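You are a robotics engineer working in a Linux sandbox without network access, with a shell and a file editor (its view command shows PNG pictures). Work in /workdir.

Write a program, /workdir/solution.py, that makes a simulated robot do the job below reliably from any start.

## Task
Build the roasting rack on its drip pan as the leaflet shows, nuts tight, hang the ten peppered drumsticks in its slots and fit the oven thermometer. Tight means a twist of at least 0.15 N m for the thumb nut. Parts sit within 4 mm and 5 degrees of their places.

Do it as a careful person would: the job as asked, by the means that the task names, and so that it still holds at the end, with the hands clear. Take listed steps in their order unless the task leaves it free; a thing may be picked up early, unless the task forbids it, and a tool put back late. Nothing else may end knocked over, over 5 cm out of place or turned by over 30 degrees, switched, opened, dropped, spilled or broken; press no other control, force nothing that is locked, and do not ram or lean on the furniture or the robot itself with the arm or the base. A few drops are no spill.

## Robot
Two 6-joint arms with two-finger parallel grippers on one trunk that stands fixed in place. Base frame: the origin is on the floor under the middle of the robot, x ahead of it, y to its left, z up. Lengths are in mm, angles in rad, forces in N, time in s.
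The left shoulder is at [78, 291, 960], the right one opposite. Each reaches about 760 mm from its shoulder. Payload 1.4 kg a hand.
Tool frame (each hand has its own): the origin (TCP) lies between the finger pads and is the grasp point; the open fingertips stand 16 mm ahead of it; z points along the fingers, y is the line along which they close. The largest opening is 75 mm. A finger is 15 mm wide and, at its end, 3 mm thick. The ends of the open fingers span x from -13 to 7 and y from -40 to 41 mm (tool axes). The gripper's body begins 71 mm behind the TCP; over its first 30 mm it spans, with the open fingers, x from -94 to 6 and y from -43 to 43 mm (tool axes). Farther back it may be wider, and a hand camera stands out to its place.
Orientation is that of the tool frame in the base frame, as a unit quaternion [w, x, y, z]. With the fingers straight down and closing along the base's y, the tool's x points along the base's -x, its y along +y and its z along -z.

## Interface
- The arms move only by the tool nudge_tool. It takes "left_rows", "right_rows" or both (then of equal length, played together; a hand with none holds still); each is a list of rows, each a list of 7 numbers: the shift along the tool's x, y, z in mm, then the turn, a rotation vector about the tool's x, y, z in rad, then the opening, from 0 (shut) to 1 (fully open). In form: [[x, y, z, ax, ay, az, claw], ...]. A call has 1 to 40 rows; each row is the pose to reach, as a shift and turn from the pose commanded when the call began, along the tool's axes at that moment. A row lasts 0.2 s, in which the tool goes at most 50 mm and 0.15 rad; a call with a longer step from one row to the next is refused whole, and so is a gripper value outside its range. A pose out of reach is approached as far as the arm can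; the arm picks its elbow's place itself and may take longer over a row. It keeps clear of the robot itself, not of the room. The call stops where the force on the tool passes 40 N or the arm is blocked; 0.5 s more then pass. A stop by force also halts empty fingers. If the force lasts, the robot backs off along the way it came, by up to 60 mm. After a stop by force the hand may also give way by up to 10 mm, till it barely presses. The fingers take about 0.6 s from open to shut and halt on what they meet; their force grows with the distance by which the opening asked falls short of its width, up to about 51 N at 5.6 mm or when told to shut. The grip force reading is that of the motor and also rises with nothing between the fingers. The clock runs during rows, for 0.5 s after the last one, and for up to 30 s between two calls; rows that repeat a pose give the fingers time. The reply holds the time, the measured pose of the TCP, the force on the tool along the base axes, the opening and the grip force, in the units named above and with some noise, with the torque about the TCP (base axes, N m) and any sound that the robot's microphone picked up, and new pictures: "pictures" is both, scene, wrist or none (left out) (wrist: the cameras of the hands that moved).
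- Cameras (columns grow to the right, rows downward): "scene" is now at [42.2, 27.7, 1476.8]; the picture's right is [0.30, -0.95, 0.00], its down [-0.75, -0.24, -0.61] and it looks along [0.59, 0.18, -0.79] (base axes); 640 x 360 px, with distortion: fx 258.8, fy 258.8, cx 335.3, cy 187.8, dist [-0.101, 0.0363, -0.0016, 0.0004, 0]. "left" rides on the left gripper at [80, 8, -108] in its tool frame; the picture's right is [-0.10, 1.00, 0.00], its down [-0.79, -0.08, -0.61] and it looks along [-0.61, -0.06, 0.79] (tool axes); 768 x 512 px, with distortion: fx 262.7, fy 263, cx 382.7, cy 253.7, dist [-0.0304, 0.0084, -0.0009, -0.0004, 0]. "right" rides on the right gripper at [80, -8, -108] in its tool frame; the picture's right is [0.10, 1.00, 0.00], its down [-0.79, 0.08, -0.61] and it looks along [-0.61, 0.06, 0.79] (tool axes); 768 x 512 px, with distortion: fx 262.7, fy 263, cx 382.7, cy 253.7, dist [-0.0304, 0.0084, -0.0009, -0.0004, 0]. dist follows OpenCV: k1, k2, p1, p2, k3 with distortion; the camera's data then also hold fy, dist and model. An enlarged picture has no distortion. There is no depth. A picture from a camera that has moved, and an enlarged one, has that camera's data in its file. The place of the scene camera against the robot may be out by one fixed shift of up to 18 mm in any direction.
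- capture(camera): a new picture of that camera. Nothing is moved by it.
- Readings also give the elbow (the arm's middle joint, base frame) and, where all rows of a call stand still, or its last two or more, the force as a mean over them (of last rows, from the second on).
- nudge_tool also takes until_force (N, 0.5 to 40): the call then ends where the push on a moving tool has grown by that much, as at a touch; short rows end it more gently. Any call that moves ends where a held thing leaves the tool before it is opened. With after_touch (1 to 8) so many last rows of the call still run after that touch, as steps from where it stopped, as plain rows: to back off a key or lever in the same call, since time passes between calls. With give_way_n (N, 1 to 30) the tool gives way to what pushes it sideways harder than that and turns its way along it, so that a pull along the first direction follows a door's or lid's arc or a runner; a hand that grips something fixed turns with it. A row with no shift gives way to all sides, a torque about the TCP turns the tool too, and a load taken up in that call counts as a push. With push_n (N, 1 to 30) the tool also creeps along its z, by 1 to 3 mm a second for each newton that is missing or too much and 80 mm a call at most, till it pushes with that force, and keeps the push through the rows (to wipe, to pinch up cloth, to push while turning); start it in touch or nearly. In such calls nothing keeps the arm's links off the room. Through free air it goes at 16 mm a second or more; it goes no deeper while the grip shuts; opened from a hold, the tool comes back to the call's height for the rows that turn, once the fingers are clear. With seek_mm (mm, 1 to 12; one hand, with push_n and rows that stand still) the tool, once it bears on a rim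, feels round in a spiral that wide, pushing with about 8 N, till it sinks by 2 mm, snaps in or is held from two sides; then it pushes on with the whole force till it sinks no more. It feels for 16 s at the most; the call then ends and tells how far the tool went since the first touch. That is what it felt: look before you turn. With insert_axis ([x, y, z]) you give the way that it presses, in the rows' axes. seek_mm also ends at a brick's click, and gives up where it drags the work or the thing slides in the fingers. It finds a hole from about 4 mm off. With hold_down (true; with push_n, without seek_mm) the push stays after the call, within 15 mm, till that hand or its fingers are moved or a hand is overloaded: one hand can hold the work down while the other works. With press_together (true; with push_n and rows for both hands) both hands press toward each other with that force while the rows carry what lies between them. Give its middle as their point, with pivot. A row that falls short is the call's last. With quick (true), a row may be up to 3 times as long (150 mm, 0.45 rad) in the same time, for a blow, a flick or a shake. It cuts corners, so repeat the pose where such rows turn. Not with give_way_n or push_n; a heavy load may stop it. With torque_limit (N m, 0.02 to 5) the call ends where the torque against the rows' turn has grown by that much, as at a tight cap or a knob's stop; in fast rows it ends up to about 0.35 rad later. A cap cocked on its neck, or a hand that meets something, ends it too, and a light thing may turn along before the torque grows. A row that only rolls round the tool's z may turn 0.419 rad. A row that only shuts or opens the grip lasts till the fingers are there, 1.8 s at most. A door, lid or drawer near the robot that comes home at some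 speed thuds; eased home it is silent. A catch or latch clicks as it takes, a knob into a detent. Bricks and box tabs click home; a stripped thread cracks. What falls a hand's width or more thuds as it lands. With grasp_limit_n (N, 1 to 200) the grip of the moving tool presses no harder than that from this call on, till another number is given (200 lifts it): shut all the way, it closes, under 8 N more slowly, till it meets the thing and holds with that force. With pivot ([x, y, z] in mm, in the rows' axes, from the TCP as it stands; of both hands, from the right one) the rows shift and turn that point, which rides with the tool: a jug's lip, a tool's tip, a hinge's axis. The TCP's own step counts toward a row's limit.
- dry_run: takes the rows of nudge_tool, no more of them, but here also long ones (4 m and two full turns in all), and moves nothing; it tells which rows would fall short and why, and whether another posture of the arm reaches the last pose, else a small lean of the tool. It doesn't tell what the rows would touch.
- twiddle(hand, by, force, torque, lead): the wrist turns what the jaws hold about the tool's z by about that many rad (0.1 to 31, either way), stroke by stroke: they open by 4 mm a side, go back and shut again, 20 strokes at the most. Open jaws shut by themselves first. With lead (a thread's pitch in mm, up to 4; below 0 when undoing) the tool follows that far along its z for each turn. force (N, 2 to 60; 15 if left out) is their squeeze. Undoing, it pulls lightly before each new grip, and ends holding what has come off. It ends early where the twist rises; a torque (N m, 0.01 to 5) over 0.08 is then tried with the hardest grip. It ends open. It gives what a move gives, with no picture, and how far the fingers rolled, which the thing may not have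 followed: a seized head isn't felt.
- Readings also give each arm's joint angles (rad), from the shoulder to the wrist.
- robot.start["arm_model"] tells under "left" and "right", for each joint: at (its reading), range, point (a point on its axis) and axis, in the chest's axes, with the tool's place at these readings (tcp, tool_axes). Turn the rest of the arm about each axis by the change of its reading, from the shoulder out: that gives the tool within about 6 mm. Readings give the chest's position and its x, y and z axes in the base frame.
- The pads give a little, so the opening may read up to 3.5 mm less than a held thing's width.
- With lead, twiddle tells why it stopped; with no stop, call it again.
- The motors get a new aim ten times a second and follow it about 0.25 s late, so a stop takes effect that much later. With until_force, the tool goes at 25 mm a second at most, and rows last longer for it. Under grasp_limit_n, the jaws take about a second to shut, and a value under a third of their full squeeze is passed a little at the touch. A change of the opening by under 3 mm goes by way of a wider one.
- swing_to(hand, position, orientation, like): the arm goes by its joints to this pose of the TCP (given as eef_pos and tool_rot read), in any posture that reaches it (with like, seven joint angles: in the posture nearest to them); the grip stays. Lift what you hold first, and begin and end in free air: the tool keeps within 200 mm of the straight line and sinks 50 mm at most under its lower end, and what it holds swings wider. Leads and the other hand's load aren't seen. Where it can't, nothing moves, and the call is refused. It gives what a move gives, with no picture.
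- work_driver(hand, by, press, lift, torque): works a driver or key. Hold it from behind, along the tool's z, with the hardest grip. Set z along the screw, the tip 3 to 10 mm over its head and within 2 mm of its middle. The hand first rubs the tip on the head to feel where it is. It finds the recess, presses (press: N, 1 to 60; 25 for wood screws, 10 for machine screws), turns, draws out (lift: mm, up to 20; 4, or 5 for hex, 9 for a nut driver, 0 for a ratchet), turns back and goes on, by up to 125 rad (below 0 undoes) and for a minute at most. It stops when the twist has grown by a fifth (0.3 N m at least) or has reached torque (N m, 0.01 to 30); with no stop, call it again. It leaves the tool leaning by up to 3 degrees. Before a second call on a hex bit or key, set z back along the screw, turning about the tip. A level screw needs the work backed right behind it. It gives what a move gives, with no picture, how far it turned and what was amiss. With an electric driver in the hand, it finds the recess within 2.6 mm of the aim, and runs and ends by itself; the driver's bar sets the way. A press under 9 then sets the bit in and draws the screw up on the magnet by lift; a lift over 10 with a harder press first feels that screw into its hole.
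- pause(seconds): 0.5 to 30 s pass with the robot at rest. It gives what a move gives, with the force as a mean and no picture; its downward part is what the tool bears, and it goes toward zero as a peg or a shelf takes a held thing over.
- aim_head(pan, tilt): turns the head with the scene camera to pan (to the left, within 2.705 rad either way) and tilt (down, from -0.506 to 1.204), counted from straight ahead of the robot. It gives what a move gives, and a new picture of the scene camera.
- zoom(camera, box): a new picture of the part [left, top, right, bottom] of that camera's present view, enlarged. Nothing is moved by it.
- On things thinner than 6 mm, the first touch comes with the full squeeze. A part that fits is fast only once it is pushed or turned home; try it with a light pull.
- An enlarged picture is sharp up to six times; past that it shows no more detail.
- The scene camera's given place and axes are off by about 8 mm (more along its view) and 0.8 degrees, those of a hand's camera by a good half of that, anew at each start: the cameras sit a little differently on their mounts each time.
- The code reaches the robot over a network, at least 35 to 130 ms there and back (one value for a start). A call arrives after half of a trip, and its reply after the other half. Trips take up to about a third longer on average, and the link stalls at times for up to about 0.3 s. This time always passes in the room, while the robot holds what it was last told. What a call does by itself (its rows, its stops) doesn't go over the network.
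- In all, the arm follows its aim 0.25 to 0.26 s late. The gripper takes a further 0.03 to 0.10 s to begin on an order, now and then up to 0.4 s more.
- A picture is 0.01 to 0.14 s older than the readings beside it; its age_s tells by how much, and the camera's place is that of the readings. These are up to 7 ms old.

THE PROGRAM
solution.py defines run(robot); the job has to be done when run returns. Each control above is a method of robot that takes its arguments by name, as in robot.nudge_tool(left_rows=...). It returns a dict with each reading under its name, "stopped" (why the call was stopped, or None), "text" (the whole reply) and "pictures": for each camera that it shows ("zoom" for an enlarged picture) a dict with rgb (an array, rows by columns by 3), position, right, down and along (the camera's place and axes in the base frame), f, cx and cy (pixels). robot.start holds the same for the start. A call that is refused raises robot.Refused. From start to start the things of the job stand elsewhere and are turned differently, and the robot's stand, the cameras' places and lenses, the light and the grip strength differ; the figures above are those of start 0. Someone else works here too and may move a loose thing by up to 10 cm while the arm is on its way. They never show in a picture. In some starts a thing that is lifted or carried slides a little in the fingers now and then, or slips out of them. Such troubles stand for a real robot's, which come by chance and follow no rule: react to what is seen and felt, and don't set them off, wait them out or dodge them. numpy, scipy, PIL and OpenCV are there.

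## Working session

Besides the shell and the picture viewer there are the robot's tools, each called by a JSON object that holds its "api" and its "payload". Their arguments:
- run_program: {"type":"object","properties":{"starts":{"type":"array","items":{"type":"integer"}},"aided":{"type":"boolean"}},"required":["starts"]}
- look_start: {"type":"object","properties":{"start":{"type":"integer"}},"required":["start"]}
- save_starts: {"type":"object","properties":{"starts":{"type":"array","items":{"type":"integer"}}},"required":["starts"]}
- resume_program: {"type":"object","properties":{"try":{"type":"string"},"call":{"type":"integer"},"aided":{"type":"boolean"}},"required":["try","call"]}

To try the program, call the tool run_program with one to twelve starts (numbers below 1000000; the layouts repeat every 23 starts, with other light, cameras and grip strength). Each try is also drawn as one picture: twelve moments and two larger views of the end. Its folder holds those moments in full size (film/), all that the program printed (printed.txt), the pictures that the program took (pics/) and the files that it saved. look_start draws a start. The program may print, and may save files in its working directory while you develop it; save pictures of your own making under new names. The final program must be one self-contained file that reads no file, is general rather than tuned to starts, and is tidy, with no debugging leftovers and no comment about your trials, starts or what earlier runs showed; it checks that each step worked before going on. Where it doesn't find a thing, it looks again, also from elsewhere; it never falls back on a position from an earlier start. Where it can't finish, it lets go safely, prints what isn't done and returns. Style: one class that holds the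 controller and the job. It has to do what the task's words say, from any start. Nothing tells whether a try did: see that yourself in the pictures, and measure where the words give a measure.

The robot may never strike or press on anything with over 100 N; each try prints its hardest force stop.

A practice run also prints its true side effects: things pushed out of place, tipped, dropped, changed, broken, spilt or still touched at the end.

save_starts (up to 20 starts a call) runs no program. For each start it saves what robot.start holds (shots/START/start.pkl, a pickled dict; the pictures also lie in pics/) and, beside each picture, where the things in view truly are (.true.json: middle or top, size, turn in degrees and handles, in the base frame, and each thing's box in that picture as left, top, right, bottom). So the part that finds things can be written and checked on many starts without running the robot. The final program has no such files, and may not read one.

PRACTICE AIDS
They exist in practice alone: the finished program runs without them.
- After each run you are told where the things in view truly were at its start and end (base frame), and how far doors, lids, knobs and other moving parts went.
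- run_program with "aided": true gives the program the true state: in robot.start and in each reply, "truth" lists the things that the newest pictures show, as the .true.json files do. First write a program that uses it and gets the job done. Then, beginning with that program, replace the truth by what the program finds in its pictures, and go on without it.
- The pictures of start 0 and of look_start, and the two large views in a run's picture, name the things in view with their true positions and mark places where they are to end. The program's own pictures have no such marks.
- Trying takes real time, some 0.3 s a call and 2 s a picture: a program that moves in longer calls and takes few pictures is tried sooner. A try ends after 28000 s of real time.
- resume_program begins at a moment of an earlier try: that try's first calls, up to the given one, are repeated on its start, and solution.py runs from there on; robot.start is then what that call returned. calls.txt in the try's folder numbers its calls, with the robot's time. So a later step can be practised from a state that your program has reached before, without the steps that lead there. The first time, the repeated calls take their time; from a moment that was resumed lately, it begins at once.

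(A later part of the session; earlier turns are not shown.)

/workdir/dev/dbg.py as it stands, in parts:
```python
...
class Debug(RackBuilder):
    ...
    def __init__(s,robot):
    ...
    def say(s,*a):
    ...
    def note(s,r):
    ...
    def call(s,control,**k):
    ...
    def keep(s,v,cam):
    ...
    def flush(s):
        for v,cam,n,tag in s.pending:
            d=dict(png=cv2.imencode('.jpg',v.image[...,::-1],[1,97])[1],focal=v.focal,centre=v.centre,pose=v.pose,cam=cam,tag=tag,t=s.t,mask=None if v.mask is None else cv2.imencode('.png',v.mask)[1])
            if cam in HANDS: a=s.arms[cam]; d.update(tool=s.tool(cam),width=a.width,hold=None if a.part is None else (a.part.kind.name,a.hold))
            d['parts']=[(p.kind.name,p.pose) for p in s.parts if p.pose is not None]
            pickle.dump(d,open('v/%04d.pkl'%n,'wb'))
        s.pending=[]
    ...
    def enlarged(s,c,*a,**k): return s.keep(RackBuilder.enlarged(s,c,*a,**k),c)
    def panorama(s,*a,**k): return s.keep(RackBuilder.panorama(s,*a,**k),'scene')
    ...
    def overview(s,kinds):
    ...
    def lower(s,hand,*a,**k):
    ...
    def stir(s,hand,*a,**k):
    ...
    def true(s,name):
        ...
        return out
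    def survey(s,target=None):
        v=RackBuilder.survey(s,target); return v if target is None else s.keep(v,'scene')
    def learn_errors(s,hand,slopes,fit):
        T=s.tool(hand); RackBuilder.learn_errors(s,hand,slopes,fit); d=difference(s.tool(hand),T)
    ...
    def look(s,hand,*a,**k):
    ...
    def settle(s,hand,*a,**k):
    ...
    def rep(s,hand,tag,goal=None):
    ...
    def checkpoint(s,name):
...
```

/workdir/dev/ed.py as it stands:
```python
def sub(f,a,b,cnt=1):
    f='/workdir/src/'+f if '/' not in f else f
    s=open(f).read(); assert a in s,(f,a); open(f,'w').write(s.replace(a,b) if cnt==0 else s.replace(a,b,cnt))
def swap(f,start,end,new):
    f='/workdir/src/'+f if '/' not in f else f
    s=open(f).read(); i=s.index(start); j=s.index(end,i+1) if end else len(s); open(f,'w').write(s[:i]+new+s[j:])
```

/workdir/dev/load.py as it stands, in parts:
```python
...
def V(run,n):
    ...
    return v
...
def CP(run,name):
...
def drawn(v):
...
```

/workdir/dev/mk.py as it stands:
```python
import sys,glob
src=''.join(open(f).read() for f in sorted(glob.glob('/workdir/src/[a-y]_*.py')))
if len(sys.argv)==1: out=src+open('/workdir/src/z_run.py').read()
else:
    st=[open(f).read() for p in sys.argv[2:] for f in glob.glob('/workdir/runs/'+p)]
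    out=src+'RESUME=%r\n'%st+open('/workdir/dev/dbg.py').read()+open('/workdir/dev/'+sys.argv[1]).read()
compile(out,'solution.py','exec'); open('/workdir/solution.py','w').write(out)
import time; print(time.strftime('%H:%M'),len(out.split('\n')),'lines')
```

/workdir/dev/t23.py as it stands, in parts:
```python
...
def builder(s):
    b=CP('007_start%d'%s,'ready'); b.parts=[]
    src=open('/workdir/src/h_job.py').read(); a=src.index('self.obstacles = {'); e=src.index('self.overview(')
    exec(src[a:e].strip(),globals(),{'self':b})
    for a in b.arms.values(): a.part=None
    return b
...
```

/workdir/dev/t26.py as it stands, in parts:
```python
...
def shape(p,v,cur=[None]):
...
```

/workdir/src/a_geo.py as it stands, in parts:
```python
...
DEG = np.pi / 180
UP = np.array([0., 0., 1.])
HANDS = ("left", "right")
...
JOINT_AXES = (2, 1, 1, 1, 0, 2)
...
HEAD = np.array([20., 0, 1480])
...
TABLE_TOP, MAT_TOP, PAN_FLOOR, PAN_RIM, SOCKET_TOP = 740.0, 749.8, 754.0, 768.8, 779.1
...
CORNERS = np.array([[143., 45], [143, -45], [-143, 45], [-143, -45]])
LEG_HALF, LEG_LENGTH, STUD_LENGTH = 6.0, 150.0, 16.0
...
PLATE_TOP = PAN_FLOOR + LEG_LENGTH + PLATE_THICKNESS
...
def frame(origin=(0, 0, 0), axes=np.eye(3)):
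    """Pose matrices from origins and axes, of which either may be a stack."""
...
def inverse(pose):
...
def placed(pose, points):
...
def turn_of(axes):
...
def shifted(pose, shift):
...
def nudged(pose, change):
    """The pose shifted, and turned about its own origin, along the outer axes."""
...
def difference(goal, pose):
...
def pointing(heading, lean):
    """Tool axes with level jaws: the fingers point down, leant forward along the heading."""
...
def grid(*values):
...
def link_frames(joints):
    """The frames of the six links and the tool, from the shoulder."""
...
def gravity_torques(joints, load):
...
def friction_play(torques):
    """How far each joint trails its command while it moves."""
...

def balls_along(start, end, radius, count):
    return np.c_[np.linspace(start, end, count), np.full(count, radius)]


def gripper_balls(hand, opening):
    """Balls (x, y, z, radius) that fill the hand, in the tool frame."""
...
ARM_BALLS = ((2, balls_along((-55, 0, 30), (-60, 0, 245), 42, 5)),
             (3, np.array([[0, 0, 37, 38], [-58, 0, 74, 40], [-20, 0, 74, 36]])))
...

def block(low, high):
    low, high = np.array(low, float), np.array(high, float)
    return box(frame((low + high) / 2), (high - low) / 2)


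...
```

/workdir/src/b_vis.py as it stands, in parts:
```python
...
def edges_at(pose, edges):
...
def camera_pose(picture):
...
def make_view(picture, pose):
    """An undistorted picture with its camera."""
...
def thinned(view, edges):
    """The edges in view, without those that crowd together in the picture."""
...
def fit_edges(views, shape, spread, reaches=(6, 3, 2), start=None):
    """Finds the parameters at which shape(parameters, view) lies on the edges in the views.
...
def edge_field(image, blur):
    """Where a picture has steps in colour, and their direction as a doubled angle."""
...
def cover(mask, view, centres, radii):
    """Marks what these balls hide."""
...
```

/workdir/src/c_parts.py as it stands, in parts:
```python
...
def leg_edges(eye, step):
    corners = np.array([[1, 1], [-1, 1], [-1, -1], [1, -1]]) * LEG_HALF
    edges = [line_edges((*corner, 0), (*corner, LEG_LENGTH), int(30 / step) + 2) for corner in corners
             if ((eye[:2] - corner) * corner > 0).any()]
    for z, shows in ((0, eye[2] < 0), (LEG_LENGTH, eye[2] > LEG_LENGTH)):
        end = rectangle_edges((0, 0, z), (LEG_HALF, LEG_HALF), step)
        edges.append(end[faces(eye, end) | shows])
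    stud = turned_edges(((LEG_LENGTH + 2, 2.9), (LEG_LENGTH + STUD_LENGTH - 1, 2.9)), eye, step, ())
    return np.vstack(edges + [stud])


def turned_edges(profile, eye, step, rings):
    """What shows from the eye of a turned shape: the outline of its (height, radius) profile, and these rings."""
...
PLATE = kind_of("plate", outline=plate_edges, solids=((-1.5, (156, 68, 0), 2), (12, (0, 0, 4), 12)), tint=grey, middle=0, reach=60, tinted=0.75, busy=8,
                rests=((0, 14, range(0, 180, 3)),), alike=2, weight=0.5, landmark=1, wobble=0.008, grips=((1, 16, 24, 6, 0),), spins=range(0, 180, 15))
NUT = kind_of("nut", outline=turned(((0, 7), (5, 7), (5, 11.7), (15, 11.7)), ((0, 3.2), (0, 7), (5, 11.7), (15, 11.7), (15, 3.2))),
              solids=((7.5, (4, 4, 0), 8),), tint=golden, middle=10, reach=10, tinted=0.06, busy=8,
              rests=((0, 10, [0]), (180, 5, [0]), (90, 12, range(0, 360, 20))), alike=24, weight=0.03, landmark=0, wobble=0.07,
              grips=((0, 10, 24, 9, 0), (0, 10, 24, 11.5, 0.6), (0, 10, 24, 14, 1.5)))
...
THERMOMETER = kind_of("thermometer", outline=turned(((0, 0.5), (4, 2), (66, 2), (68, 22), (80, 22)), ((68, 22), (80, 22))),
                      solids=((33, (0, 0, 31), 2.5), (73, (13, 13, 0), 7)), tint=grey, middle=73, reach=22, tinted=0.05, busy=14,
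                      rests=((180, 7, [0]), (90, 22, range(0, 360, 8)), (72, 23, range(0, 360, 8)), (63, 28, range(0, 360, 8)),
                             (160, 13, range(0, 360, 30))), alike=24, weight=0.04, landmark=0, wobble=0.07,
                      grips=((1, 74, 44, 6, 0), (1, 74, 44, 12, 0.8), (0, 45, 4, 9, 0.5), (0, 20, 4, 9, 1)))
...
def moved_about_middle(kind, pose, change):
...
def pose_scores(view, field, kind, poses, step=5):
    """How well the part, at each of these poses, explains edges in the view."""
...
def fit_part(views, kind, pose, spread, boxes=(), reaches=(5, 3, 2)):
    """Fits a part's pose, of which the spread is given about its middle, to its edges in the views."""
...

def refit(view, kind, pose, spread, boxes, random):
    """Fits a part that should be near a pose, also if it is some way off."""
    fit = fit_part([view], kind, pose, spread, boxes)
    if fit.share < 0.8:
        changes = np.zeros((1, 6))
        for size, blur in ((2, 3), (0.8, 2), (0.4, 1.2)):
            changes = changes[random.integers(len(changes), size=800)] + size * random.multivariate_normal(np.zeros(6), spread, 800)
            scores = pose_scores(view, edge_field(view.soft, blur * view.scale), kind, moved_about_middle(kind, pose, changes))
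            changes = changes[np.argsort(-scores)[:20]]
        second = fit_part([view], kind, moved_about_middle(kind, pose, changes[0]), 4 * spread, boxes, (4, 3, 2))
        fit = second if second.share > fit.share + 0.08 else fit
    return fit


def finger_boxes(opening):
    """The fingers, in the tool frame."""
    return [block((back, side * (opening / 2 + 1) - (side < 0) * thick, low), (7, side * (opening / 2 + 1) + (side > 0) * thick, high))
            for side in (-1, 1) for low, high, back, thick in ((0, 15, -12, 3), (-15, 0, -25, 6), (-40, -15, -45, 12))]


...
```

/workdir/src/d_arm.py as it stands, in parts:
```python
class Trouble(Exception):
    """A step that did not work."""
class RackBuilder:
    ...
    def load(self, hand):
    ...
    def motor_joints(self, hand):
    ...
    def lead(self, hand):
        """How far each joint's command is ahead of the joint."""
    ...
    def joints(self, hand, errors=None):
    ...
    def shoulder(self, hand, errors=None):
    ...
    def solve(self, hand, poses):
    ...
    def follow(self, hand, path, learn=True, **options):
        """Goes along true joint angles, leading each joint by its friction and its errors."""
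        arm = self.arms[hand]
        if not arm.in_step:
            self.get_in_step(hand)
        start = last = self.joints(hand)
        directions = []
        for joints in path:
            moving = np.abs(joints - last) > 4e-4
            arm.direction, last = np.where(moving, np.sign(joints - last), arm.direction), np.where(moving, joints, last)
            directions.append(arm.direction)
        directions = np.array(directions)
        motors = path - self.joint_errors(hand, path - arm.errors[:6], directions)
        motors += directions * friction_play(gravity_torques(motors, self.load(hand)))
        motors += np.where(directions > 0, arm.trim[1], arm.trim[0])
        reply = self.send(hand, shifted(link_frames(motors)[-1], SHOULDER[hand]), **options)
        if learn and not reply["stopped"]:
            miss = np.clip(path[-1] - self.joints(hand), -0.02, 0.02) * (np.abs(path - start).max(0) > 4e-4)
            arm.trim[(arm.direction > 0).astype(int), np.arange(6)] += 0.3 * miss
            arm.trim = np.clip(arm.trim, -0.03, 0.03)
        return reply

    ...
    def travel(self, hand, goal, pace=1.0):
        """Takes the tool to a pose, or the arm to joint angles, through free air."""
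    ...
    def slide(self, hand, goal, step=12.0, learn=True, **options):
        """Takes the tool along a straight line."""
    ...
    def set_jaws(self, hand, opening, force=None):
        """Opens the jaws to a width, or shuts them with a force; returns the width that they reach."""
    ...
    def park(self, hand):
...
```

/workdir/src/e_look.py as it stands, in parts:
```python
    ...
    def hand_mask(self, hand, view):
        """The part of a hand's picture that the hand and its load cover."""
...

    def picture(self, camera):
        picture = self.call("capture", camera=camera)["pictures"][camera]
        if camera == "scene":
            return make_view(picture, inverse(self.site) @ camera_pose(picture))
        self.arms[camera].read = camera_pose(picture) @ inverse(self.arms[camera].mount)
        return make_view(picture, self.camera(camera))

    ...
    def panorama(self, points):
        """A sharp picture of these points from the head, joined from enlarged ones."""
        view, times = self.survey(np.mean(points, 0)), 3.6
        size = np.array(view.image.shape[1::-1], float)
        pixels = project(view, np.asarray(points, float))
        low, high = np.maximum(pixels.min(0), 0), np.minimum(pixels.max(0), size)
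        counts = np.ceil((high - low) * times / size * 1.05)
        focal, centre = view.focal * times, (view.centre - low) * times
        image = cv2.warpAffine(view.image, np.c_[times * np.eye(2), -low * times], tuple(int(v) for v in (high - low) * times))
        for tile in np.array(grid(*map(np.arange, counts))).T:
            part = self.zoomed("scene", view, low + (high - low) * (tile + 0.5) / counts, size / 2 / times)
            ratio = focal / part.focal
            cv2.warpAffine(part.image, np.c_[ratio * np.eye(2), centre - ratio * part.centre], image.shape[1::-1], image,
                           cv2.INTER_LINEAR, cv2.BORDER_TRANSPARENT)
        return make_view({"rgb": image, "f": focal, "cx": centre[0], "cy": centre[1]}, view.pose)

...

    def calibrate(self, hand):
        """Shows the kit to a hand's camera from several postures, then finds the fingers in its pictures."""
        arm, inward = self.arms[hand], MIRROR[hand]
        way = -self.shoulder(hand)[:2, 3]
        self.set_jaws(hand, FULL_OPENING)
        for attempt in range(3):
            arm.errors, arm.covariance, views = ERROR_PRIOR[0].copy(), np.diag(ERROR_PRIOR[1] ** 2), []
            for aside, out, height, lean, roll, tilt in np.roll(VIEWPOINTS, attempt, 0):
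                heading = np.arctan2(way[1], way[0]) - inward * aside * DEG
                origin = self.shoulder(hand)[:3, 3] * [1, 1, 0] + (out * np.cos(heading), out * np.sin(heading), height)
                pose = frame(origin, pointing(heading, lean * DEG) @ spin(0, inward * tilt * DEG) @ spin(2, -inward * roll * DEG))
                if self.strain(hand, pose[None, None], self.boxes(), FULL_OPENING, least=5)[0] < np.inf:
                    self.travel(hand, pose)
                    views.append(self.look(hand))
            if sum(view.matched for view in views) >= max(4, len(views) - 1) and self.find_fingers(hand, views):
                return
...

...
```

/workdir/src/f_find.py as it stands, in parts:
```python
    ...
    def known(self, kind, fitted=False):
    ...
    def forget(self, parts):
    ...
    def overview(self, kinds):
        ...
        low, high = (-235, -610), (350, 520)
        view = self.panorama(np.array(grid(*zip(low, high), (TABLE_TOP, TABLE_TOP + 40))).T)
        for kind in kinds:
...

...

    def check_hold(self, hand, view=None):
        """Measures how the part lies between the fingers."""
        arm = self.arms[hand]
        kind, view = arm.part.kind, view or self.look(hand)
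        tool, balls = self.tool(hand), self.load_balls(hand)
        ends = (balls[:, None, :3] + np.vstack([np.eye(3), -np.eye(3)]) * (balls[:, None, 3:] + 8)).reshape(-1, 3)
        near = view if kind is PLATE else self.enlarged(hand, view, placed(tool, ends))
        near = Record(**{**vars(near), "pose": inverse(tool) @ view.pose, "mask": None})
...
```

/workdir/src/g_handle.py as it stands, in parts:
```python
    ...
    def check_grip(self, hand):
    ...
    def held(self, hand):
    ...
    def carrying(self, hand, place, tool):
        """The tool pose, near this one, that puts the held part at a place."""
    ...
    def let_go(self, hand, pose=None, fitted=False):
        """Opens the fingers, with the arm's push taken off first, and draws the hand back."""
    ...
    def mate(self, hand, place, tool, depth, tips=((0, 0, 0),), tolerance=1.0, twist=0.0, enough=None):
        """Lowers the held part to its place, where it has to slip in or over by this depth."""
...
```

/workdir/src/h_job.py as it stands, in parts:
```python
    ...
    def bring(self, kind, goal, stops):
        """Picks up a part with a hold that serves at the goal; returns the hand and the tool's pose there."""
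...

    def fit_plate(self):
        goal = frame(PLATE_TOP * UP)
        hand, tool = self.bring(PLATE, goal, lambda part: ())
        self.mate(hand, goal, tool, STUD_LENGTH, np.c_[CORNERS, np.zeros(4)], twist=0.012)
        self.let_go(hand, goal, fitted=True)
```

```bash
cd /workdir; for s in 1 10 7 12 6; do grep -B1 "CHECKPOINT legs" runs/011_start$s/log.txt | cut -c1-260; done; sed -n '/CHECKPOINT legs/,$p' runs/011_start1/log.txt | head -40 | cut -c1-220; cat runs/011_start1/printed.txt | tail -5
```

```text
[179 303s] [([144.3, -46.7, 837.0], -90.0, 0), ([-141.7, -47.5, 837.0], 0.0, 0), ([144.1, 43.3, 837.0], 91.0, 0), ([-141.9, 42.5, 837.0], 0.0, 0)]
[180 304s] CHECKPOINT legs 180
[153 249s] [([147.9, 53.2, 837.0], -90.0, 0), ([-137.8, -37.9, 837.0], -90.0, 0), ([148.2, -36.8, 837.0], -90.0, 0), ([-138.1, 52.1, 837.0], 0.0, 0)]
[154 250s] CHECKPOINT legs 154
[160 267s] [([127.4, 63.6, 837.0], 0.0, 0), ([-158.6, 61.6, 837.0], 0.0, 0), ([-158.3, -28.4, 837.0], -1.0, 0), ([127.7, -26.4, 837.0], 90.0, 0)]
[161 268s] CHECKPOINT legs 161
[133 216s] [([145.1, 35.5, 837.0], -90.0, 0), ([-140.9, 36.3, 837.0], -90.0, 0), ([144.9, -54.5, 837.0], -91.0, 0), ([-141.1, -53.7, 837.0], -90.0, 0)]
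[134 217s] CHECKPOINT legs 134
[129 210s] [([139.6, 25.5, 837.0], -89.0, 0), ([-146.7, -63.4, 837.0], -1.0, 0), ([139.3, -64.5, 837.0], -90.0, 0), ([-146.4, 26.6, 837.0], 0.0, 0)]
[130 211s] CHECKPOINT legs 130
[180 304s] CHECKPOINT legs 180
[180 304s] PICK left plate [ -0.7 362.8 763.5] t0 y19 h 16.0 q [ 19.  27. 119.  14.  22.  45.] -> [  0.   0. 907.] t0 [-37.  24.  88.  38.  -3.  -6.] 1.9
[183 314s]   look left 198 0.65 [ 0.6 -0.3  0.9] [-0.5 -0.   0.1]
[184 314s]   close True [ -0.2 362.3 762.9] t0 y-79
[186 317s]   settle left 0 1.18
[188 320s]   picked True left [ -8.2 363.6 815.8] lead [ -4. -31. -20. -16.  -2.  -7.] F [ 0.6  0.5 -8.5] T [  0. -14.  -3.] w 23.4
[190 324s]   look left UNMATCHED
[190 324s]   hold 117 0.80 [-0.   0.   0.3] [-0.2 -0.2 -0.1]
[195 330s]   settle left 4 4.70
[196 331s]   lower -1.4 [  3.8  -3.2 921.6] F [ 1.6 -0.5  4.7]
[197 338s]   stir [  3.4  -1.8 921.7] F [ 1.9 -0.7  3.3]
[199 339s]   look left UNMATCHED
[199 339s]   hold 56 0.38 [-0.1 -0.1  0.6] [ 0.3 -0.1  0.3]
[203 344s]   settle left 3 0.77
[204 345s]   lower -1.2 [  1.8  -3.7 921.8] F [-1.8  1.6  1.9]
[205 352s]   stir [  1.3  -4.6 921.7] F [ 1.9 -2.4 -0.5]
[207 353s]   look left UNMATCHED
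[207 353s]   hold 61 0.42 [-0.3 -0.   0.4] [-0.2 -0.1  0.3]
[211 358s]   settle left 3 0.93
[212 359s]   lower -1.5 [  2.3  -1.8 921.5] F [-0.2  0.   3.7]
[213 366s]   stir [  1.6  -5.8 921.4] F [-1.5  1.   1. ]
[215 368s]   look left UNMATCHED
[215 368s]   hold 63 0.43 [-0.6 -0.   0.7] [ 0.1 -0.1  0.5]
[219 372s]   settle left 3 0.72
[220 373s]   lower -1.0 [  3.2  -5.5 922. ] F [ 2.2 -1.3  3.3]
[221 380s]   stir [  2.7  -4.6 922.3] F [ 5.4 -2.8 -0.2]
[223 382s]   look left UNMATCHED
[223 382s]   hold 64 0.44 [-0.4 -0.   0.5] [0.  0.4 0.7]
[228 387s]   settle left 4 1.07
[229 388s]   lower -0.9 [  2.6  -4.8 922.1] F [ 2.1 -1.7  2.8]
[230 395s]   stir [  3.   -3.4 921.6] F [-0.4 -0.5  2.2]
[231 397s] Traceback (most recent call last):
  File "solution.py", line 1507, in run
    try: experiment(s)
         ~~~~~~~~~~^^^
  File "solution.py", line 1577, in experiment
    s.checkpoint('legs'); s.fit_plate(); s.survey(); s.say(s.true('plate')); s.checkpoint('plate')
                          ~~~~~~~~~~~^^
  File "solution.py", line 1410, in fit_plate
    self.mate(hand, goal, tool, STUD_LENGTH, np.c_[CORNERS, np.zeros(4)], twist=0.012)
    ~~~~~~~~~^^^^^^^^^^^^^^^^^^^^^^^^^^^^^^^^^^^^^^^^^^^^^^^^^^^^^^^^^^^^^^^^^^^^^^^^^
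  File "solution.py", line 1344, in mate
    raise Trouble("a %s does not go into its place" % arm.part.kind.name)
<run_path>.Trouble: a plate does not go into its place
```

View /workdir/runs/011_start1/film.png

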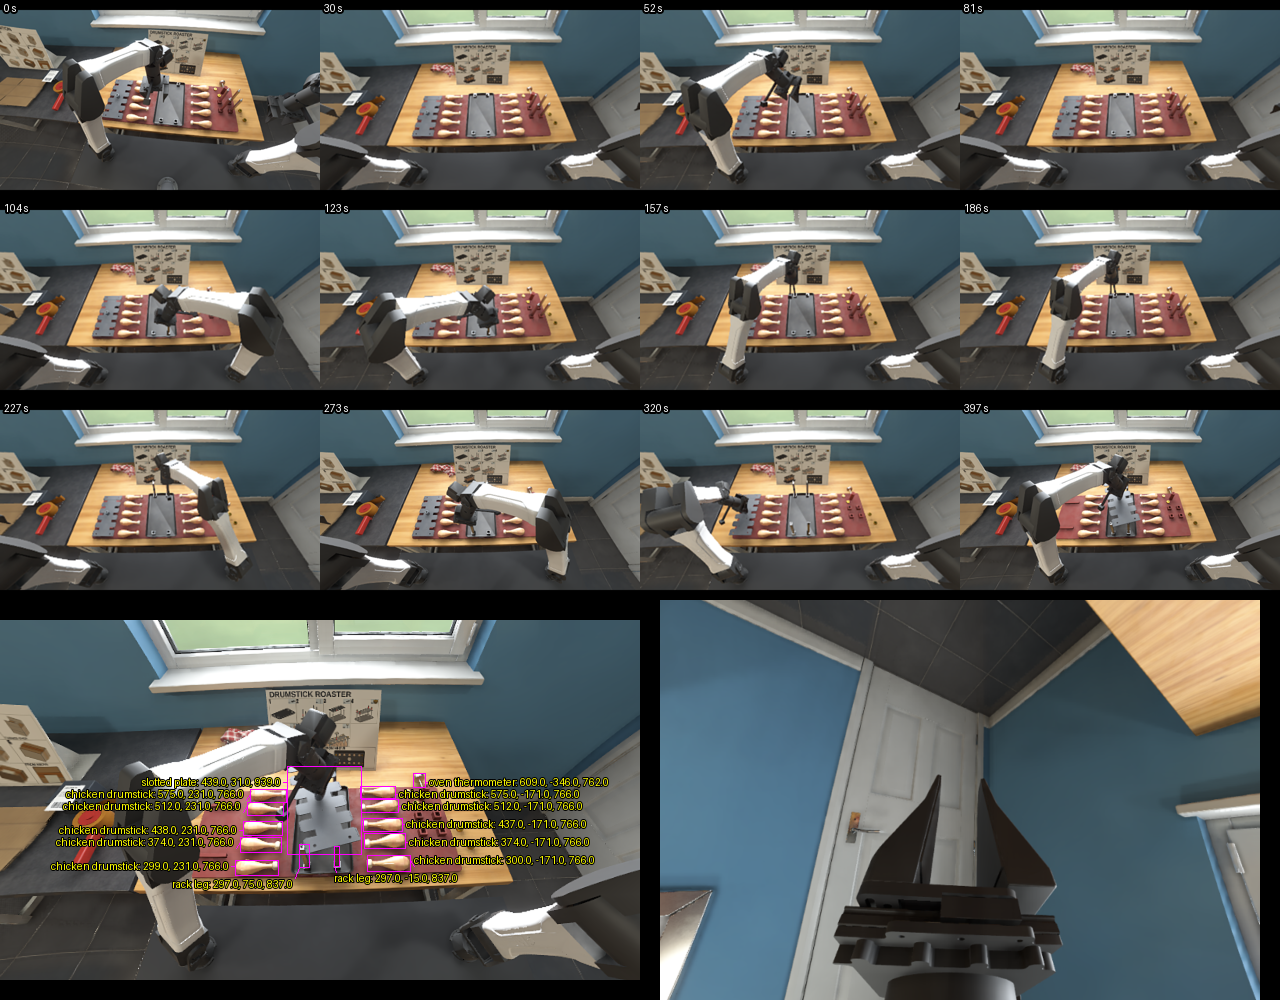

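```bash
cd /workdir/dev; cat > t30.py <<'E'
from load import *
L=[];T=[]
for f in sorted(glob.glob('/workdir/runs/01[01]*/cp_*.txt')):
    run=f.split('/')[-2]; nm=f.split('cp_')[1][:-4]
    try: b=CP(run,nm)
    except Exception as e: continue
    for h in HANDS:
        a=b.arms[h]
        if not a.in_step: continue
        q=b.motor_joints(h); fr=link_frames(q); p=fr[6][:3,3]
        tau=np.array([ (np.cross((p-fr[k][:3,3])/1000,a.force)+a.torque)@fr[k][:3,JOINT_AXES[k]] for k in range(6)])
        L.append(b.lead(h)); T.append(tau)
L=np.array(L);T=np.array(T)
print(len(L))
for k in range(6):
    A=np.c_[L[:,k],np.ones(len(L))]; c=np.linalg.lstsq(A,-T[:,k],rcond=None)[0]; print(k,c,np.std(A@c+T[:,k]),np.std(T[:,k]))
E
python t30.py; sed -n '/PICK left leg/,$p' ../runs/011_start5/log.txt | head -60 | cut -c1-250
```

```text
48
0 [32.53 -0.01] 0.21133530085735103 0.2618480500757495
1 [7.46 0.22] 0.4297448396986194 0.43116860581626565
2 [44.86  0.65] 0.5376874703390289 0.679866016925854
3 [-26.63   0.69] 0.3516241498724406 0.3796943362847707
4 [8.21 0.01] 0.13159707333825862 0.1495210146779512
5 [ 7.2  -0.01] 0.038194600043116055 0.05546918166345763
[62 121s] PICK left leg [-143.   45.  902.] t0 y0 h 115.0 q [-30.  -5. 141.   9. -18. -23.] -> [143.  45. 754.] t0 [-14.  51.  61.  29.  -9. -11.] 3.9
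[65 132s]   look left 359 0.71 [-0.   0.4  0.3] [ 0.3  0.  -0.2]
[66 132s]   close True [-145.    45.3  901.9] t0 y131
[68 136s]   settle left 0 1.34
[70 139s]   picked True left [-148.8   46.2  908.6] lead [  4. -15. -11.   7.   5.   5.] F [-1.6 -0.3 -4.3] T [-9. -9. 11.] w 11.2
[72 142s]   look left 55 0.67 [-0.4 -0.2 -0.5] [-0.   0.1 -0.1]
[73 142s]   hold 48 0.65 [ 3.9  0.4 -2.7] [0.3 1.8 0.8]
[78 148s]   settle left 4 12.97
[79 150s]   lower -12.7 [129.9  47.7 766.4] F [ 1.6 -0.9  4.4]
[80 152s]   lower 10.3 [140.4  47.6 764.3] F [-8.6  1.2  6.4]
[81 156s]   stir [147.7  47.5 763.3] F [ 5.5 -3.2  8. ]
[82 158s]   lower 9.0 [150.4  47.2 763. ] F [-4.3  2.4  5.8]
[84 160s]   look left 46 0.57 [-0.   0.6  0.2] [ 0.1 -0.  -0.1]
[85 160s]   hold 38 0.73 [ 22.5   0.2 -19.2] [ 0.7 13.3  0.6]
[90 169s]   settle left 4 17.12
[91 171s]   lower -17.7 [126.9  50.1 761.4] F [-2.  -0.7  3.7]
[92 173s]   lower 5.3 [143.1  50.  759.3] F [-4.4 -0.4  5.7]
[93 178s]   stir [146.7  49.4 758.2] F [-6.9  1.6  4.1]
[94 179s]   lower 4.6 [147.9  49.7 758.6] F [-3.5 -1.3  7. ]
[96 181s]   look left UNMATCHED
[97 181s]   hold 35 0.70 [  9.2  -1.  -14.9] [-0.1  7.2 -0.7]
[102 189s]   settle left 4 0.71
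[103 190s]   lower -1.9 [150.1  44.9 777.2] F [ 0.2 -0.5  1.8]
[104 197s]   stir [148.9  44.9 776.7] F [ 0.7 -0.5 -2. ]
[106 198s]   look left UNMATCHED
[107 198s]   hold 36 0.77 [-2.2  0.4 -6.7] [0.5 1.8 0.5]
[112 204s]   settle left 4 3.70
[113 206s]   lower -7.9 [144.7  44.8 771.2] F [-5.9  2.1  1.8]
[114 208s]   lower 9.5 [150.2  44.8 763.5] F [-2.8  1.3  7.2]
[115 213s]   stir [153.6  44.6 763.7] F [ 4.1 -0.5 -0.6]
[116 215s]   lower 8.8 [153.2  44.5 762.8] F [-9.5  1.5  3.8]
[118 217s]   look left UNMATCHED
[119 217s]   hold 27 0.55 [-0.3 -0.3  0.2] [ 0.1  0.  -0.3]
[124 224s]   settle left 4 12.29
[125 225s]   lower -14.5 [131.8  50.3 764.6] F [-3.4 -0.5  3.5]
[126 227s]   lower 9.5 [145.2  49.  763.5] F [-6.5  1.6  8.3]
[127 232s]   stir [151.9  48.4 763.7] F [ 7.9 -3.6 -2. ]
[128 234s]   lower 9.2 [151.4  48.2 763.2] F [-6.8  3.4  3.8]
[129 236s] Traceback (most recent call last):
  File "solution.py", line 1507, in run
    try: experiment(s)
         ~~~~~~~~~~^^^
  File "solution.py", line 1576, in experiment
    for c in CORNERS: s.fit_leg(c); s.survey(); s.say(s.true('leg'))
                      ~~~~~~~~~^^^
  File "solution.py", line 1404, in fit_leg
    self.mate(hand, goal, tool, SOCKET_TOP - PAN_FLOOR)
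    ~~~~~~~~~^^^^^^^^^^^^^^^^^^^^^^^^^^^^^^^^^^^^^^^^^^
  File "solution.py", line 1344, in mate
    raise Trouble("a %s does not go into its place" % arm.part.kind.name)
<run_path>.Trouble: a leg does not go into its place

[129 236s] END real 606 cpu 41
```

```bash
cd /workdir/dev; cat > t31.py <<'E'
from load import *
run=sys.argv[1]; ns=[int(a) for a in sys.argv[3:]]
ims=[cv2.resize(drawn(V(run,n)),(640,427)) if V(run,n).image.shape[0]>400 else cv2.copyMakeBorder(drawn(V(run,n)),0,67,0,0,0)[:427,:640] for n in ns]
c=int(sys.argv[2])
while len(ims)%c: ims.append(ims[0]*0)
cv2.imwrite('/tmp/a.png',np.vstack([np.hstack(ims[i:i+c]) for i in range(0,len(ims),c)])[...,::-1])
E
python t31.py 011_start5 2 72 73 84 85 96 97; grep -n "" ../runs/011_start5/calls.txt | sed -n 70,82p
```

```text
70:70 138.7 s nudge_tool
71:71 141.5 s nudge_tool
72:72 141.6 s capture
73:73 141.9 s zoom
74:74 143.7 s nudge_tool
75:75 145.1 s nudge_tool
76:76 146.1 s nudge_tool
77:77 147.3 s nudge_tool
78:78 148.3 s nudge_tool
79:79 149.7 s nudge_tool
80:80 151.5 s nudge_tool
81:81 156.5 s nudge_tool
82:82 158.4 s nudge_tool
```

View /tmp/a.png

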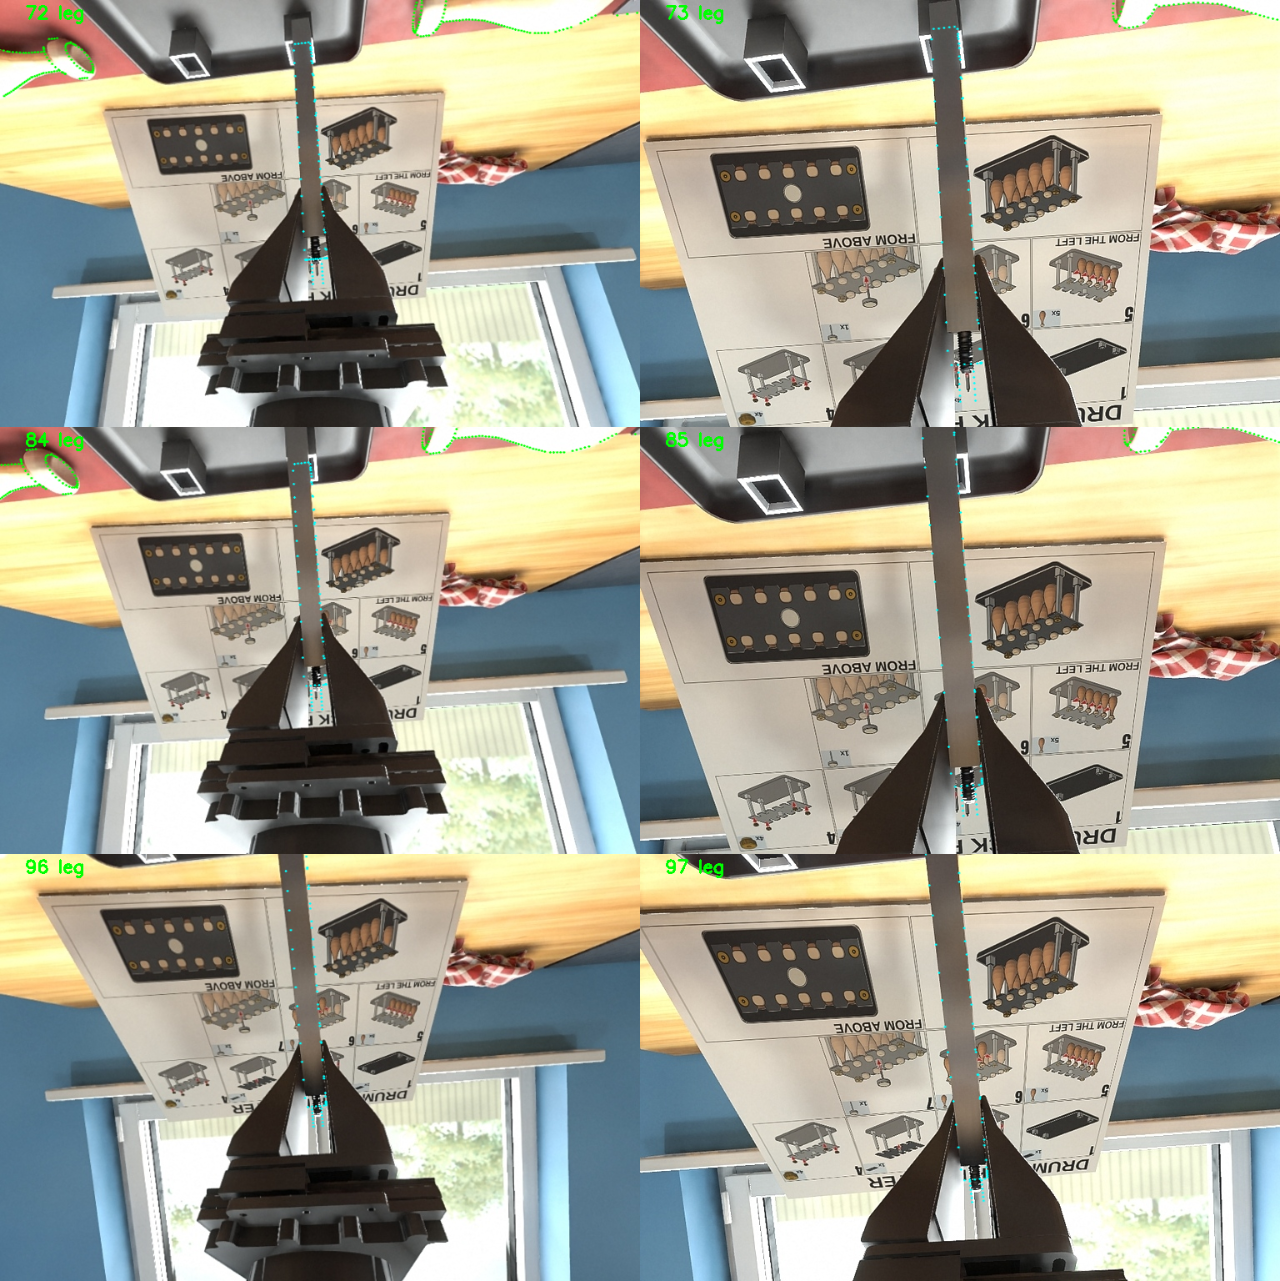

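```bash
cd /workdir/dev; cat > /tmp/e.py <<'E'
import sys; sys.path.insert(0,'/workdir/dev')
from ed import *
sub('c_parts.py',"weight=0.5, landmark=1, wobble=0.008, grips=((1, 16, 24, 6, 0),), spins=range(0, 180, 15))","weight=0.8, landmark=1, wobble=0.008, grips=((1, 16, 24, 6, 0),), spins=range(0, 180, 45))")
sub('c_parts.py',"""    stud = turned_edges(((LEG_LENGTH + 2, 2.9), (LEG_LENGTH + STUD_LENGTH - 1, 2.9)), eye, step, ())
""","""    tip = LEG_LENGTH + STUD_LENGTH
    stud = turned_edges(((LEG_LENGTH + 2, 2.9), (tip, 2.9)), eye, step, ((tip, 2.9),))
""")
swap('c_parts.py','def refit(','def finger_boxes','''def refit(view, kind, pose, spread, boxes, random):
    """Fits a part that should be near a pose, also if it is some way off."""
    fit = fit_part([view], kind, pose, spread, boxes)
    for stages in (((2, 3), (0.8, 2), (0.4, 1.2)), ((5, 5), (2, 3), (0.8, 2), (0.4, 1.2))):
        if fit.share < 0.85:
            changes = np.zeros((1, 6))
            for size, blur in stages:
                changes = changes[random.integers(len(changes), size=800)] + size * random.multivariate_normal(np.zeros(6), spread, 800)
                scores = pose_scores(view, edge_field(view.soft, blur * view.scale), kind, moved_about_middle(kind, pose, changes))
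                changes = changes[np.argsort(-scores)[:20]]
            second = fit_part([view], kind, moved_about_middle(kind, pose, changes[0]), 2 * spread, boxes, (4, 3, 2))
            fit = second if second.share > fit.share + 0.07 else fit
    return fit


''')
sub('a_geo.py','''def balls_along(''','''def load_lead(joints, load):
    """How far a load pulls each joint from its command."""
    return (gravity_torques(joints, 0) - gravity_torques(joints, load)) / np.array([150, 150, 130, 80, 40, 40])


def balls_along(''')
sub('d_arm.py',"""        motors += directions * friction_play(gravity_torques(motors, self.load(hand)))
""","""        motors += directions * friction_play(gravity_torques(motors, self.load(hand))) + load_lead(motors, self.load(hand))
""")
sub('e_look.py','''    def picture(self, camera):''','''    def arms_mask(self, view):
        """The part of a picture from the head that the arms cover."""
        mask = np.zeros(view.image.shape[:2], np.uint8)
        for hand, arm in self.arms.items():
            frames = self.shoulder(hand) @ np.array(link_frames(self.joints(hand)))
            for link, balls in ARM_BALLS + ((1, balls_along((0, 0, 0), (0, 0, 264), 45, 7)), (6, gripper_balls(hand, arm.width))):
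                cover(mask, view, placed(frames[link], balls[:, :3]), balls[:, 3] + 4)
        return mask

    def picture(self, camera):''')
swap('e_look.py','    def survey(','    def calibrate(','''    def survey(self, points):
        """Turns the head to some points. Gives a plain and an enlarged picture, both matched to the kit."""
        way = placed(self.site, [np.mean(points, 0)])[0] - HEAD
        picture = self.call("aim_head", pan=float(np.arctan2(way[1], way[0])),
                            tilt=float(min(1.2, np.arctan2(-way[2], np.hypot(*way[:2])))))["pictures"]["scene"]
        read = inverse(self.site) @ camera_pose(picture)
        pose = self.head_error @ read
        views = [make_view(picture, pose)]
        views.append(self.enlarged("scene", views[0], points))
        landmarks, edges = self.landmarks(pose[:3, 3]), {}
        for view in views:
            view.mask, edges[id(view)] = self.arms_mask(view), thinned(view, landmarks)
        fit = fit_edges(views, lambda change, view: edges_at(pose @ inverse(nudged(pose, change)), edges[id(view)]),
                        [3, 3, 3, 0.3 * DEG, 0.3 * DEG, 0.3 * DEG], (5, 3, 2, 2))
        if fit.hits >= 40:
            views[0].pose = views[1].pose = nudged(pose, fit.values)
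            self.head_error = views[0].pose @ inverse(read)
        return views

''')
sub('e_look.py','view, times = self.survey(np.mean(points, 0)), 3.6','view, times = self.survey(points)[0], 3.6')
sub('a_geo.py','''def block(low, high):''','''def corners_of(low, high):
    return np.array(grid(*zip(low, high)), float).T


def block(low, high):''')
sub('f_find.py',"self.panorama(np.array(grid(*zip(low, high), (TABLE_TOP, TABLE_TOP + 40))).T)","self.panorama(corners_of((*low, TABLE_TOP), (*high, TABLE_TOP + 40)))")
sub('f_find.py',"""    def check_hold(self, hand, view=None):
        \"\"\"Measures how the part lies between the fingers.\"\"\"
        arm = self.arms[hand]
        kind, view = arm.part.kind, view or self.look(hand)""","""    def sight_plate(self, view, pose, doubt):
        \"\"\"Fits the plate in a new picture from the head, which has not moved since the view; the doubt is that of its height.\"\"\"
        near = self.enlarged("scene", view, placed(pose, corners_of((-170, -85, 0), (170, 85, 0))))
        near.mask = self.arms_mask(near)
        return refit(near, PLATE, pose, np.diag([3, 3, doubt, doubt / 150, doubt / 150, 0.03]) ** 2, (), self.random)

    def check_hold(self, hand):
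        \"\"\"Measures how the part lies between the fingers.\"\"\"
        arm = self.arms[hand]
        kind, view = arm.part.kind, self.look(hand)""")
sub('f_find.py',"near = view if kind is PLATE else self.enlarged(hand, view, placed(tool, ends))","near = self.enlarged(hand, view, placed(tool, ends))")
swap('h_job.py','    def fit_plate(',None,'''    def fit_plate(self):
        goal, on_studs = frame(PLATE_TOP * UP), frame((PLATE_TOP + STUD_LENGTH) * UP)
        for hand in HANDS:
            self.park(hand)
        view = self.survey(corners_of((-170, -95, PAN_FLOOR), (170, 95, PLATE_TOP + 20)))[0]
        hand, tool = self.bring(PLATE, goal, lambda part: ())
        arm = self.arms[hand]
        self.travel(hand, shifted(self.carrying(hand, on_studs, tool), 16 * UP))
        fit = self.sight_plate(view, self.held(hand), 2.5)
        for attempt in range(10):
            self.check_grip(hand)
            if fit.share > 0.5:
                arm.hold = inverse(self.tool(hand)) @ fit.pose
            tool = self.carrying(hand, on_studs, tool)
            self.slide(hand, shifted(self.tool(hand), max(0, on_studs[2, 3] + 7 - self.held(hand)[2, 3]) * UP), step=4, learn=False)
            self.settle(hand, shifted(tool, 5 * UP), 0.8, placed(arm.hold, np.c_[CORNERS, np.zeros(4)]), height=0.2)
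            height = self.lower(hand, tool, 5)
            if height > -3.5 and attempt:
                self.stir(hand, shifted(tool, -4 * UP), 2.5, 0.008)
                height = self.lower(hand, tool, 6)
            if height < -3.5 and self.lower(hand, shifted(tool, -STUD_LENGTH * UP), 10) < 8:
                self.let_go(hand, goal, fitted=True)
                return
            pose = self.held(hand)
            pose[2, 3] = on_studs[2, 3]
            fit = self.sight_plate(view, pose, 0.4)
        raise Trouble("the plate does not go over the studs")
''')
sub('/workdir/dev/dbg.py',"""    def survey(s,target=None):
        v=RackBuilder.survey(s,target); return v if target is None else s.keep(v,'scene')
""","""    def sight_plate(s,view,pose,doubt):
        f=RackBuilder.sight_plate(s,view,pose,doubt); d=difference(f.pose,pose); s.pending[-1][0].extra=[('plate',f.pose)]
        s.say('  plate',f.hits,'%.2f'%f.share,f.pose[:3,3],(turn_of(f.pose[:3,:3])/DEG*10).round()/10,'moved',d[:3],d[3:]/DEG); return f
""")
sub('/workdir/dev/dbg.py',"d['parts']=[(p.kind.name,p.pose) for p in s.parts if p.pose is not None]","d['parts']=[(p.kind.name,p.pose) for p in s.parts if p.pose is not None]+getattr(v,'extra',[])")
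E
python /tmp/e.py
cat > x5.py <<'E'
def nut_height(s,h,xy,z):
    v=s.look(h); near=s.enlarged(h,v,np.r_[xy,z+8]+np.vstack([np.eye(3),-np.eye(3)])*24); near.mask=s.hand_mask(h,near)
    f=refit(near,NUT,frame((*xy,z)),np.diag([0.5,0.5,1.5,0.03,0.03,0.01])**2,(),s.random); near.extra=[('nut',f.pose)]
    s.say('   nut',f.hits,'%.2f'%f.share,f.pose[:3,3]-[*xy,PLATE_TOP],f.pose[:2,2]/DEG); return f.pose[2,3]
def put_nut(s,xy):
    goal=frame((*xy,PLATE_TOP+4.5))
    holds=NUT.holds; keep=holds.costs.copy(); holds.costs=np.where(holds.tools[:,2,2]<-0.999,keep,np.inf)
    s.forget([p for p in s.known(NUT) if p.pose[2,2]<0.9 or p.score<0.5])
    h,tool=s.bring(NUT,goal,lambda p:()); holds.costs=keep; a=s.arms[h]
    s.mate(h,goal,tool,8.5,tolerance=0.7)
    s.slide(h,s.tool(h),learn=False); s.forget([a.part]); a.part=None; s.set_jaws(h,40)
    return h
def strokes(s,h,xy,lean,h0,h1,n,force):
    a=s.arms[h]; z=nut_height(s,h,xy,PLATE_TOP+4)
    def at(hd,z): return frame((*xy,z+12),pointing(hd,lean))@frame((0,0,-10))
    T=s.tool(h); now=np.arctan2(T[1,1],T[0,1])-np.pi/2; now=(now-(h0+h1)/2+np.pi)%(2*np.pi)-np.pi+(h0+h1)/2
    def arc(a0,a1,z): return s.solve(h,np.array([at(x,z) for x in np.linspace(a0,a1,int(abs(a1-a0)/0.135)+2)]))
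    for k in range(n):
        s.tag='s%d'%k
        s.follow(h,arc(now,h0,z)); s.settle(h,at(h0,z),1.2); s.set_jaws(h,0,force[k]); s.rep(h,'grip %d'%force[k],at(h0,z))
        mid=(h0+h1)/2
        s.follow(h,arc(h0,mid,z-1),learn=False); s.rep(h,'  half',at(mid,z))
        r=s.follow(h,arc(mid,h1,z-1),learn=False); s.rep(h,'  end ',at(h1,z)); now=h1
        s.set_jaws(h,40); s.rep(h,'  open',at(h1,z)); z=np.clip(nut_height(s,h,xy,z),PLATE_TOP,PLATE_TOP+6)
def experiment(s):
    if not s.known(PLATE,True):
        s.fit_plate(); s.say(s.true('plate')); s.checkpoint('plate')
    s.overview((NUT,THERMOMETER)); s.say(s.true('plate'),s.true('leg'))
    xy=CORNERS[3]; h=put_nut(s,xy); s.checkpoint('on')
    way=xy-s.shoulder(h)[:2,3]; hd=np.arctan2(way[1],way[0])
    strokes(s,h,xy,0,hd+1.57,hd-1.57,14,[10]*10+[15,20,30,50])
E
python mk.py x5.py '011_start*/cp_legs.txt'
```

```text
21:27 1591 lines
```

{"api": "resume_program", "payload": {"try": "011_start1", "call": 180, "aided": true}}

```text
start 1: the program crashed; ended at 304 s after 0 calls; force stops 0; side effects: none; picture: runs/012_start1/film.png
truly, at the start (base frame, mm): rack leg middle [405.0, -305.0, 833.0], turned -90.0 degrees; rack leg middle [405.0, -370.0, 833.0], turned -90.0 degrees; rack leg middle [470.0, -305.0, 833.0], turned -90.0 degrees; rack leg middle [470.0, -370.0, 833.0], turned -90.0 degrees; slotted plate middle [440.0, 395.0, 777.0], turned -90.0 degrees; chicken drumstick middle [299.0, 231.0, 766.0], turned 94.0 degrees; chicken drumstick middle [374.0, 231.0, 766.0], turned 87.0 degrees; chicken drumstick middle [438.0, 231.0, 766.0], turned 92.0 degrees; chicken drumstick middle [512.0, 231.0, 766.0], turned 86.0 degrees; chicken drumstick middle [575.0,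 231.0, 766.0], turned 93.0 degrees; chicken drumstick middle [300.0, -171.0, 766.0], turned -92.0 degrees; chicken drumstick middle [374.0, -171.0, 766.0], turned -86.0 degrees; chicken drumstick middle [437.0, -171.0, 766.0], turned -93.0 degrees; chicken drumstick middle [512.0, -171.0, 766.0], turned -87.0 degrees; chicken drumstick middle [575.0, -171.0, 766.0], turned -94.0 degrees; oven thermometer middle [609.0, -346.0, 762.0], turned 93.0 degrees
truly, at the end (base frame, mm): rack leg middle [583.0, -15.0, 837.0], turned -90.0 degrees; rack leg middle [297.0, -15.0, 837.0], turned 0.0 degrees; rack leg middle [583.0, 75.0, 837.0], turned 91.0 degrees; rack leg middle [297.0, 75.0, 837.0], turned 0.0 degrees; slotted plate middle [440.0, 395.0, 777.0], turned -90.0 degrees; chicken drumstick middle [299.0, 231.0, 766.0], turned 94.0 degrees; chicken drumstick middle [374.0, 231.0, 766.0], turned 87.0 degrees; chicken drumstick middle [438.0, 231.0, 766.0], turned 92.0 degrees; chicken drumstick middle [512.0, 231.0, 766.0], turned 86.0 degrees; chicken drumstick middle [575.0, 231.0, 766.0], turned 93.0 degrees; chicken drumstick middle [300.0, -171.0, 766.0], turned -92.0 degrees; chicken drumstick middle [374.0, -171.0, 766.0], turned -86.0 degrees; chicken drumstick middle [437.0, -171.0, 766.0], turned -93.0 degrees; chicken drumstick middle [512.0, -171.0, 766.0], turned -87.0 degrees; chicken drumstick middle [575.0, -171.0, 766.0], turned -94.0 degrees; oven thermometer middle [609.0, -346.0, 762.0], turned 93.0 degrees
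Traceback (most recent call last):
  File "solution.py", line 1555, in run
    t0=time.time(); s=Debug(robot)
                      ~~~~~^^^^^^^
  File "solution.py", line 1476, in __init__
    RackBuilder.__init__(s,robot)
    ~~~~~~~~~~~~~~~~~~~~^^^^^^^^^
  File "solution.py", line 685, in __init__
    arm.mount = inverse(arm.read) @ camera_pose(robot.start["pictures"][hand])
                                                ~~~~~~~~~~~~~~~~~~~~~~~^^^^^^
KeyError: 'left'
```

```bash
cd /workdir; ls -t runs | head -2; cat runs/$(ls -t runs | head -1)/log.txt | cut -c1-220
```

```text
012_start1
011_start1
```

```bash
cd /workdir/dev; python - <<'E'
from ed import *
sub('/workdir/dev/dbg.py',"""        RackBuilder.__init__(s,robot)
        s.note(robot.start)
""","""        if robot.start['t']<1: RackBuilder.__init__(s,robot)
        s.robot=robot
""")
E
python mk.py x5.py '011_start*/cp_legs.txt'
```

```text
21:50 1591 lines
```

{"api": "resume_program", "payload": {"try": "011_start1", "call": 180, "aided": true}}

```text
start 1: the program ran to its end; ended at 633 s after 183 calls; force stops 0; side effects: rs nut3 is still touched; picture: runs/013_start1/film.png
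truly, at the start (base frame, mm): rack leg middle [405.0, -305.0, 833.0], turned -90.0 degrees; rack leg middle [405.0, -370.0, 833.0], turned -90.0 degrees; rack leg middle [470.0, -305.0, 833.0], turned -90.0 degrees; rack leg middle [470.0, -370.0, 833.0], turned -90.0 degrees; slotted plate middle [440.0, 395.0, 777.0], turned -90.0 degrees; chicken drumstick middle [299.0, 231.0, 766.0], turned 94.0 degrees; chicken drumstick middle [374.0, 231.0, 766.0], turned 87.0 degrees; chicken drumstick middle [438.0, 231.0, 766.0], turned 92.0 degrees; chicken drumstick middle [512.0, 231.0, 766.0], turned 86.0 degrees; chicken drumstick middle [575.0, 231.0, 766.0], turned 93.0 degrees; chicken drumstick middle [300.0, -171.0, 766.0], turned -92.0 degrees; chicken drumstick middle [374.0, -171.0, 766.0], turned -86.0 degrees; chicken drumstick middle [437.0, -171.0, 766.0], turned -93.0 degrees; chicken drumstick middle [512.0, -171.0, 766.0], turned -87.0 degrees; chicken drumstick middle [575.0, -171.0, 766.0], turned -94.0 degrees; oven thermometer middle [609.0, -346.0, 762.0], turned 93.0 degrees
truly, at the end (base frame, mm): rack leg middle [582.0, -13.0, 837.0], turned -90.0 degrees; rack leg middle [295.0, -19.0, 837.0], turned -1.0 degrees; rack leg middle [580.0, 77.0, 837.0], turned 90.0 degrees; rack leg middle [294.0, 72.0, 837.0], turned 0.0 degrees; slotted plate middle [434.0, 29.0, 924.0], turned -87.0 degrees; chicken drumstick middle [299.0, 231.0, 766.0], turned 94.0 degrees; chicken drumstick middle [374.0, 231.0, 766.0], turned 87.0 degrees; chicken drumstick middle [438.0, 231.0, 766.0], turned 92.0 degrees; chicken drumstick middle [512.0, 231.0, 766.0], turned 86.0 degrees; chicken drumstick middle [575.0, 231.0, 766.0], turned 93.0 degrees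; chicken drumstick middle [300.0, -171.0, 766.0], turned -92.0 degrees; chicken drumstick middle [374.0, -171.0, 766.0], turned -86.0 degrees; chicken drumstick middle [437.0, -171.0, 766.0], turned -93.0 degrees; chicken drumstick middle [512.0, -171.0, 766.0], turned -87.0 degrees; chicken drumstick middle [575.0, -171.0, 766.0], turned -94.0 degrees; oven thermometer middle [609.0, -346.0, 762.0], turned 93.0 degrees
```

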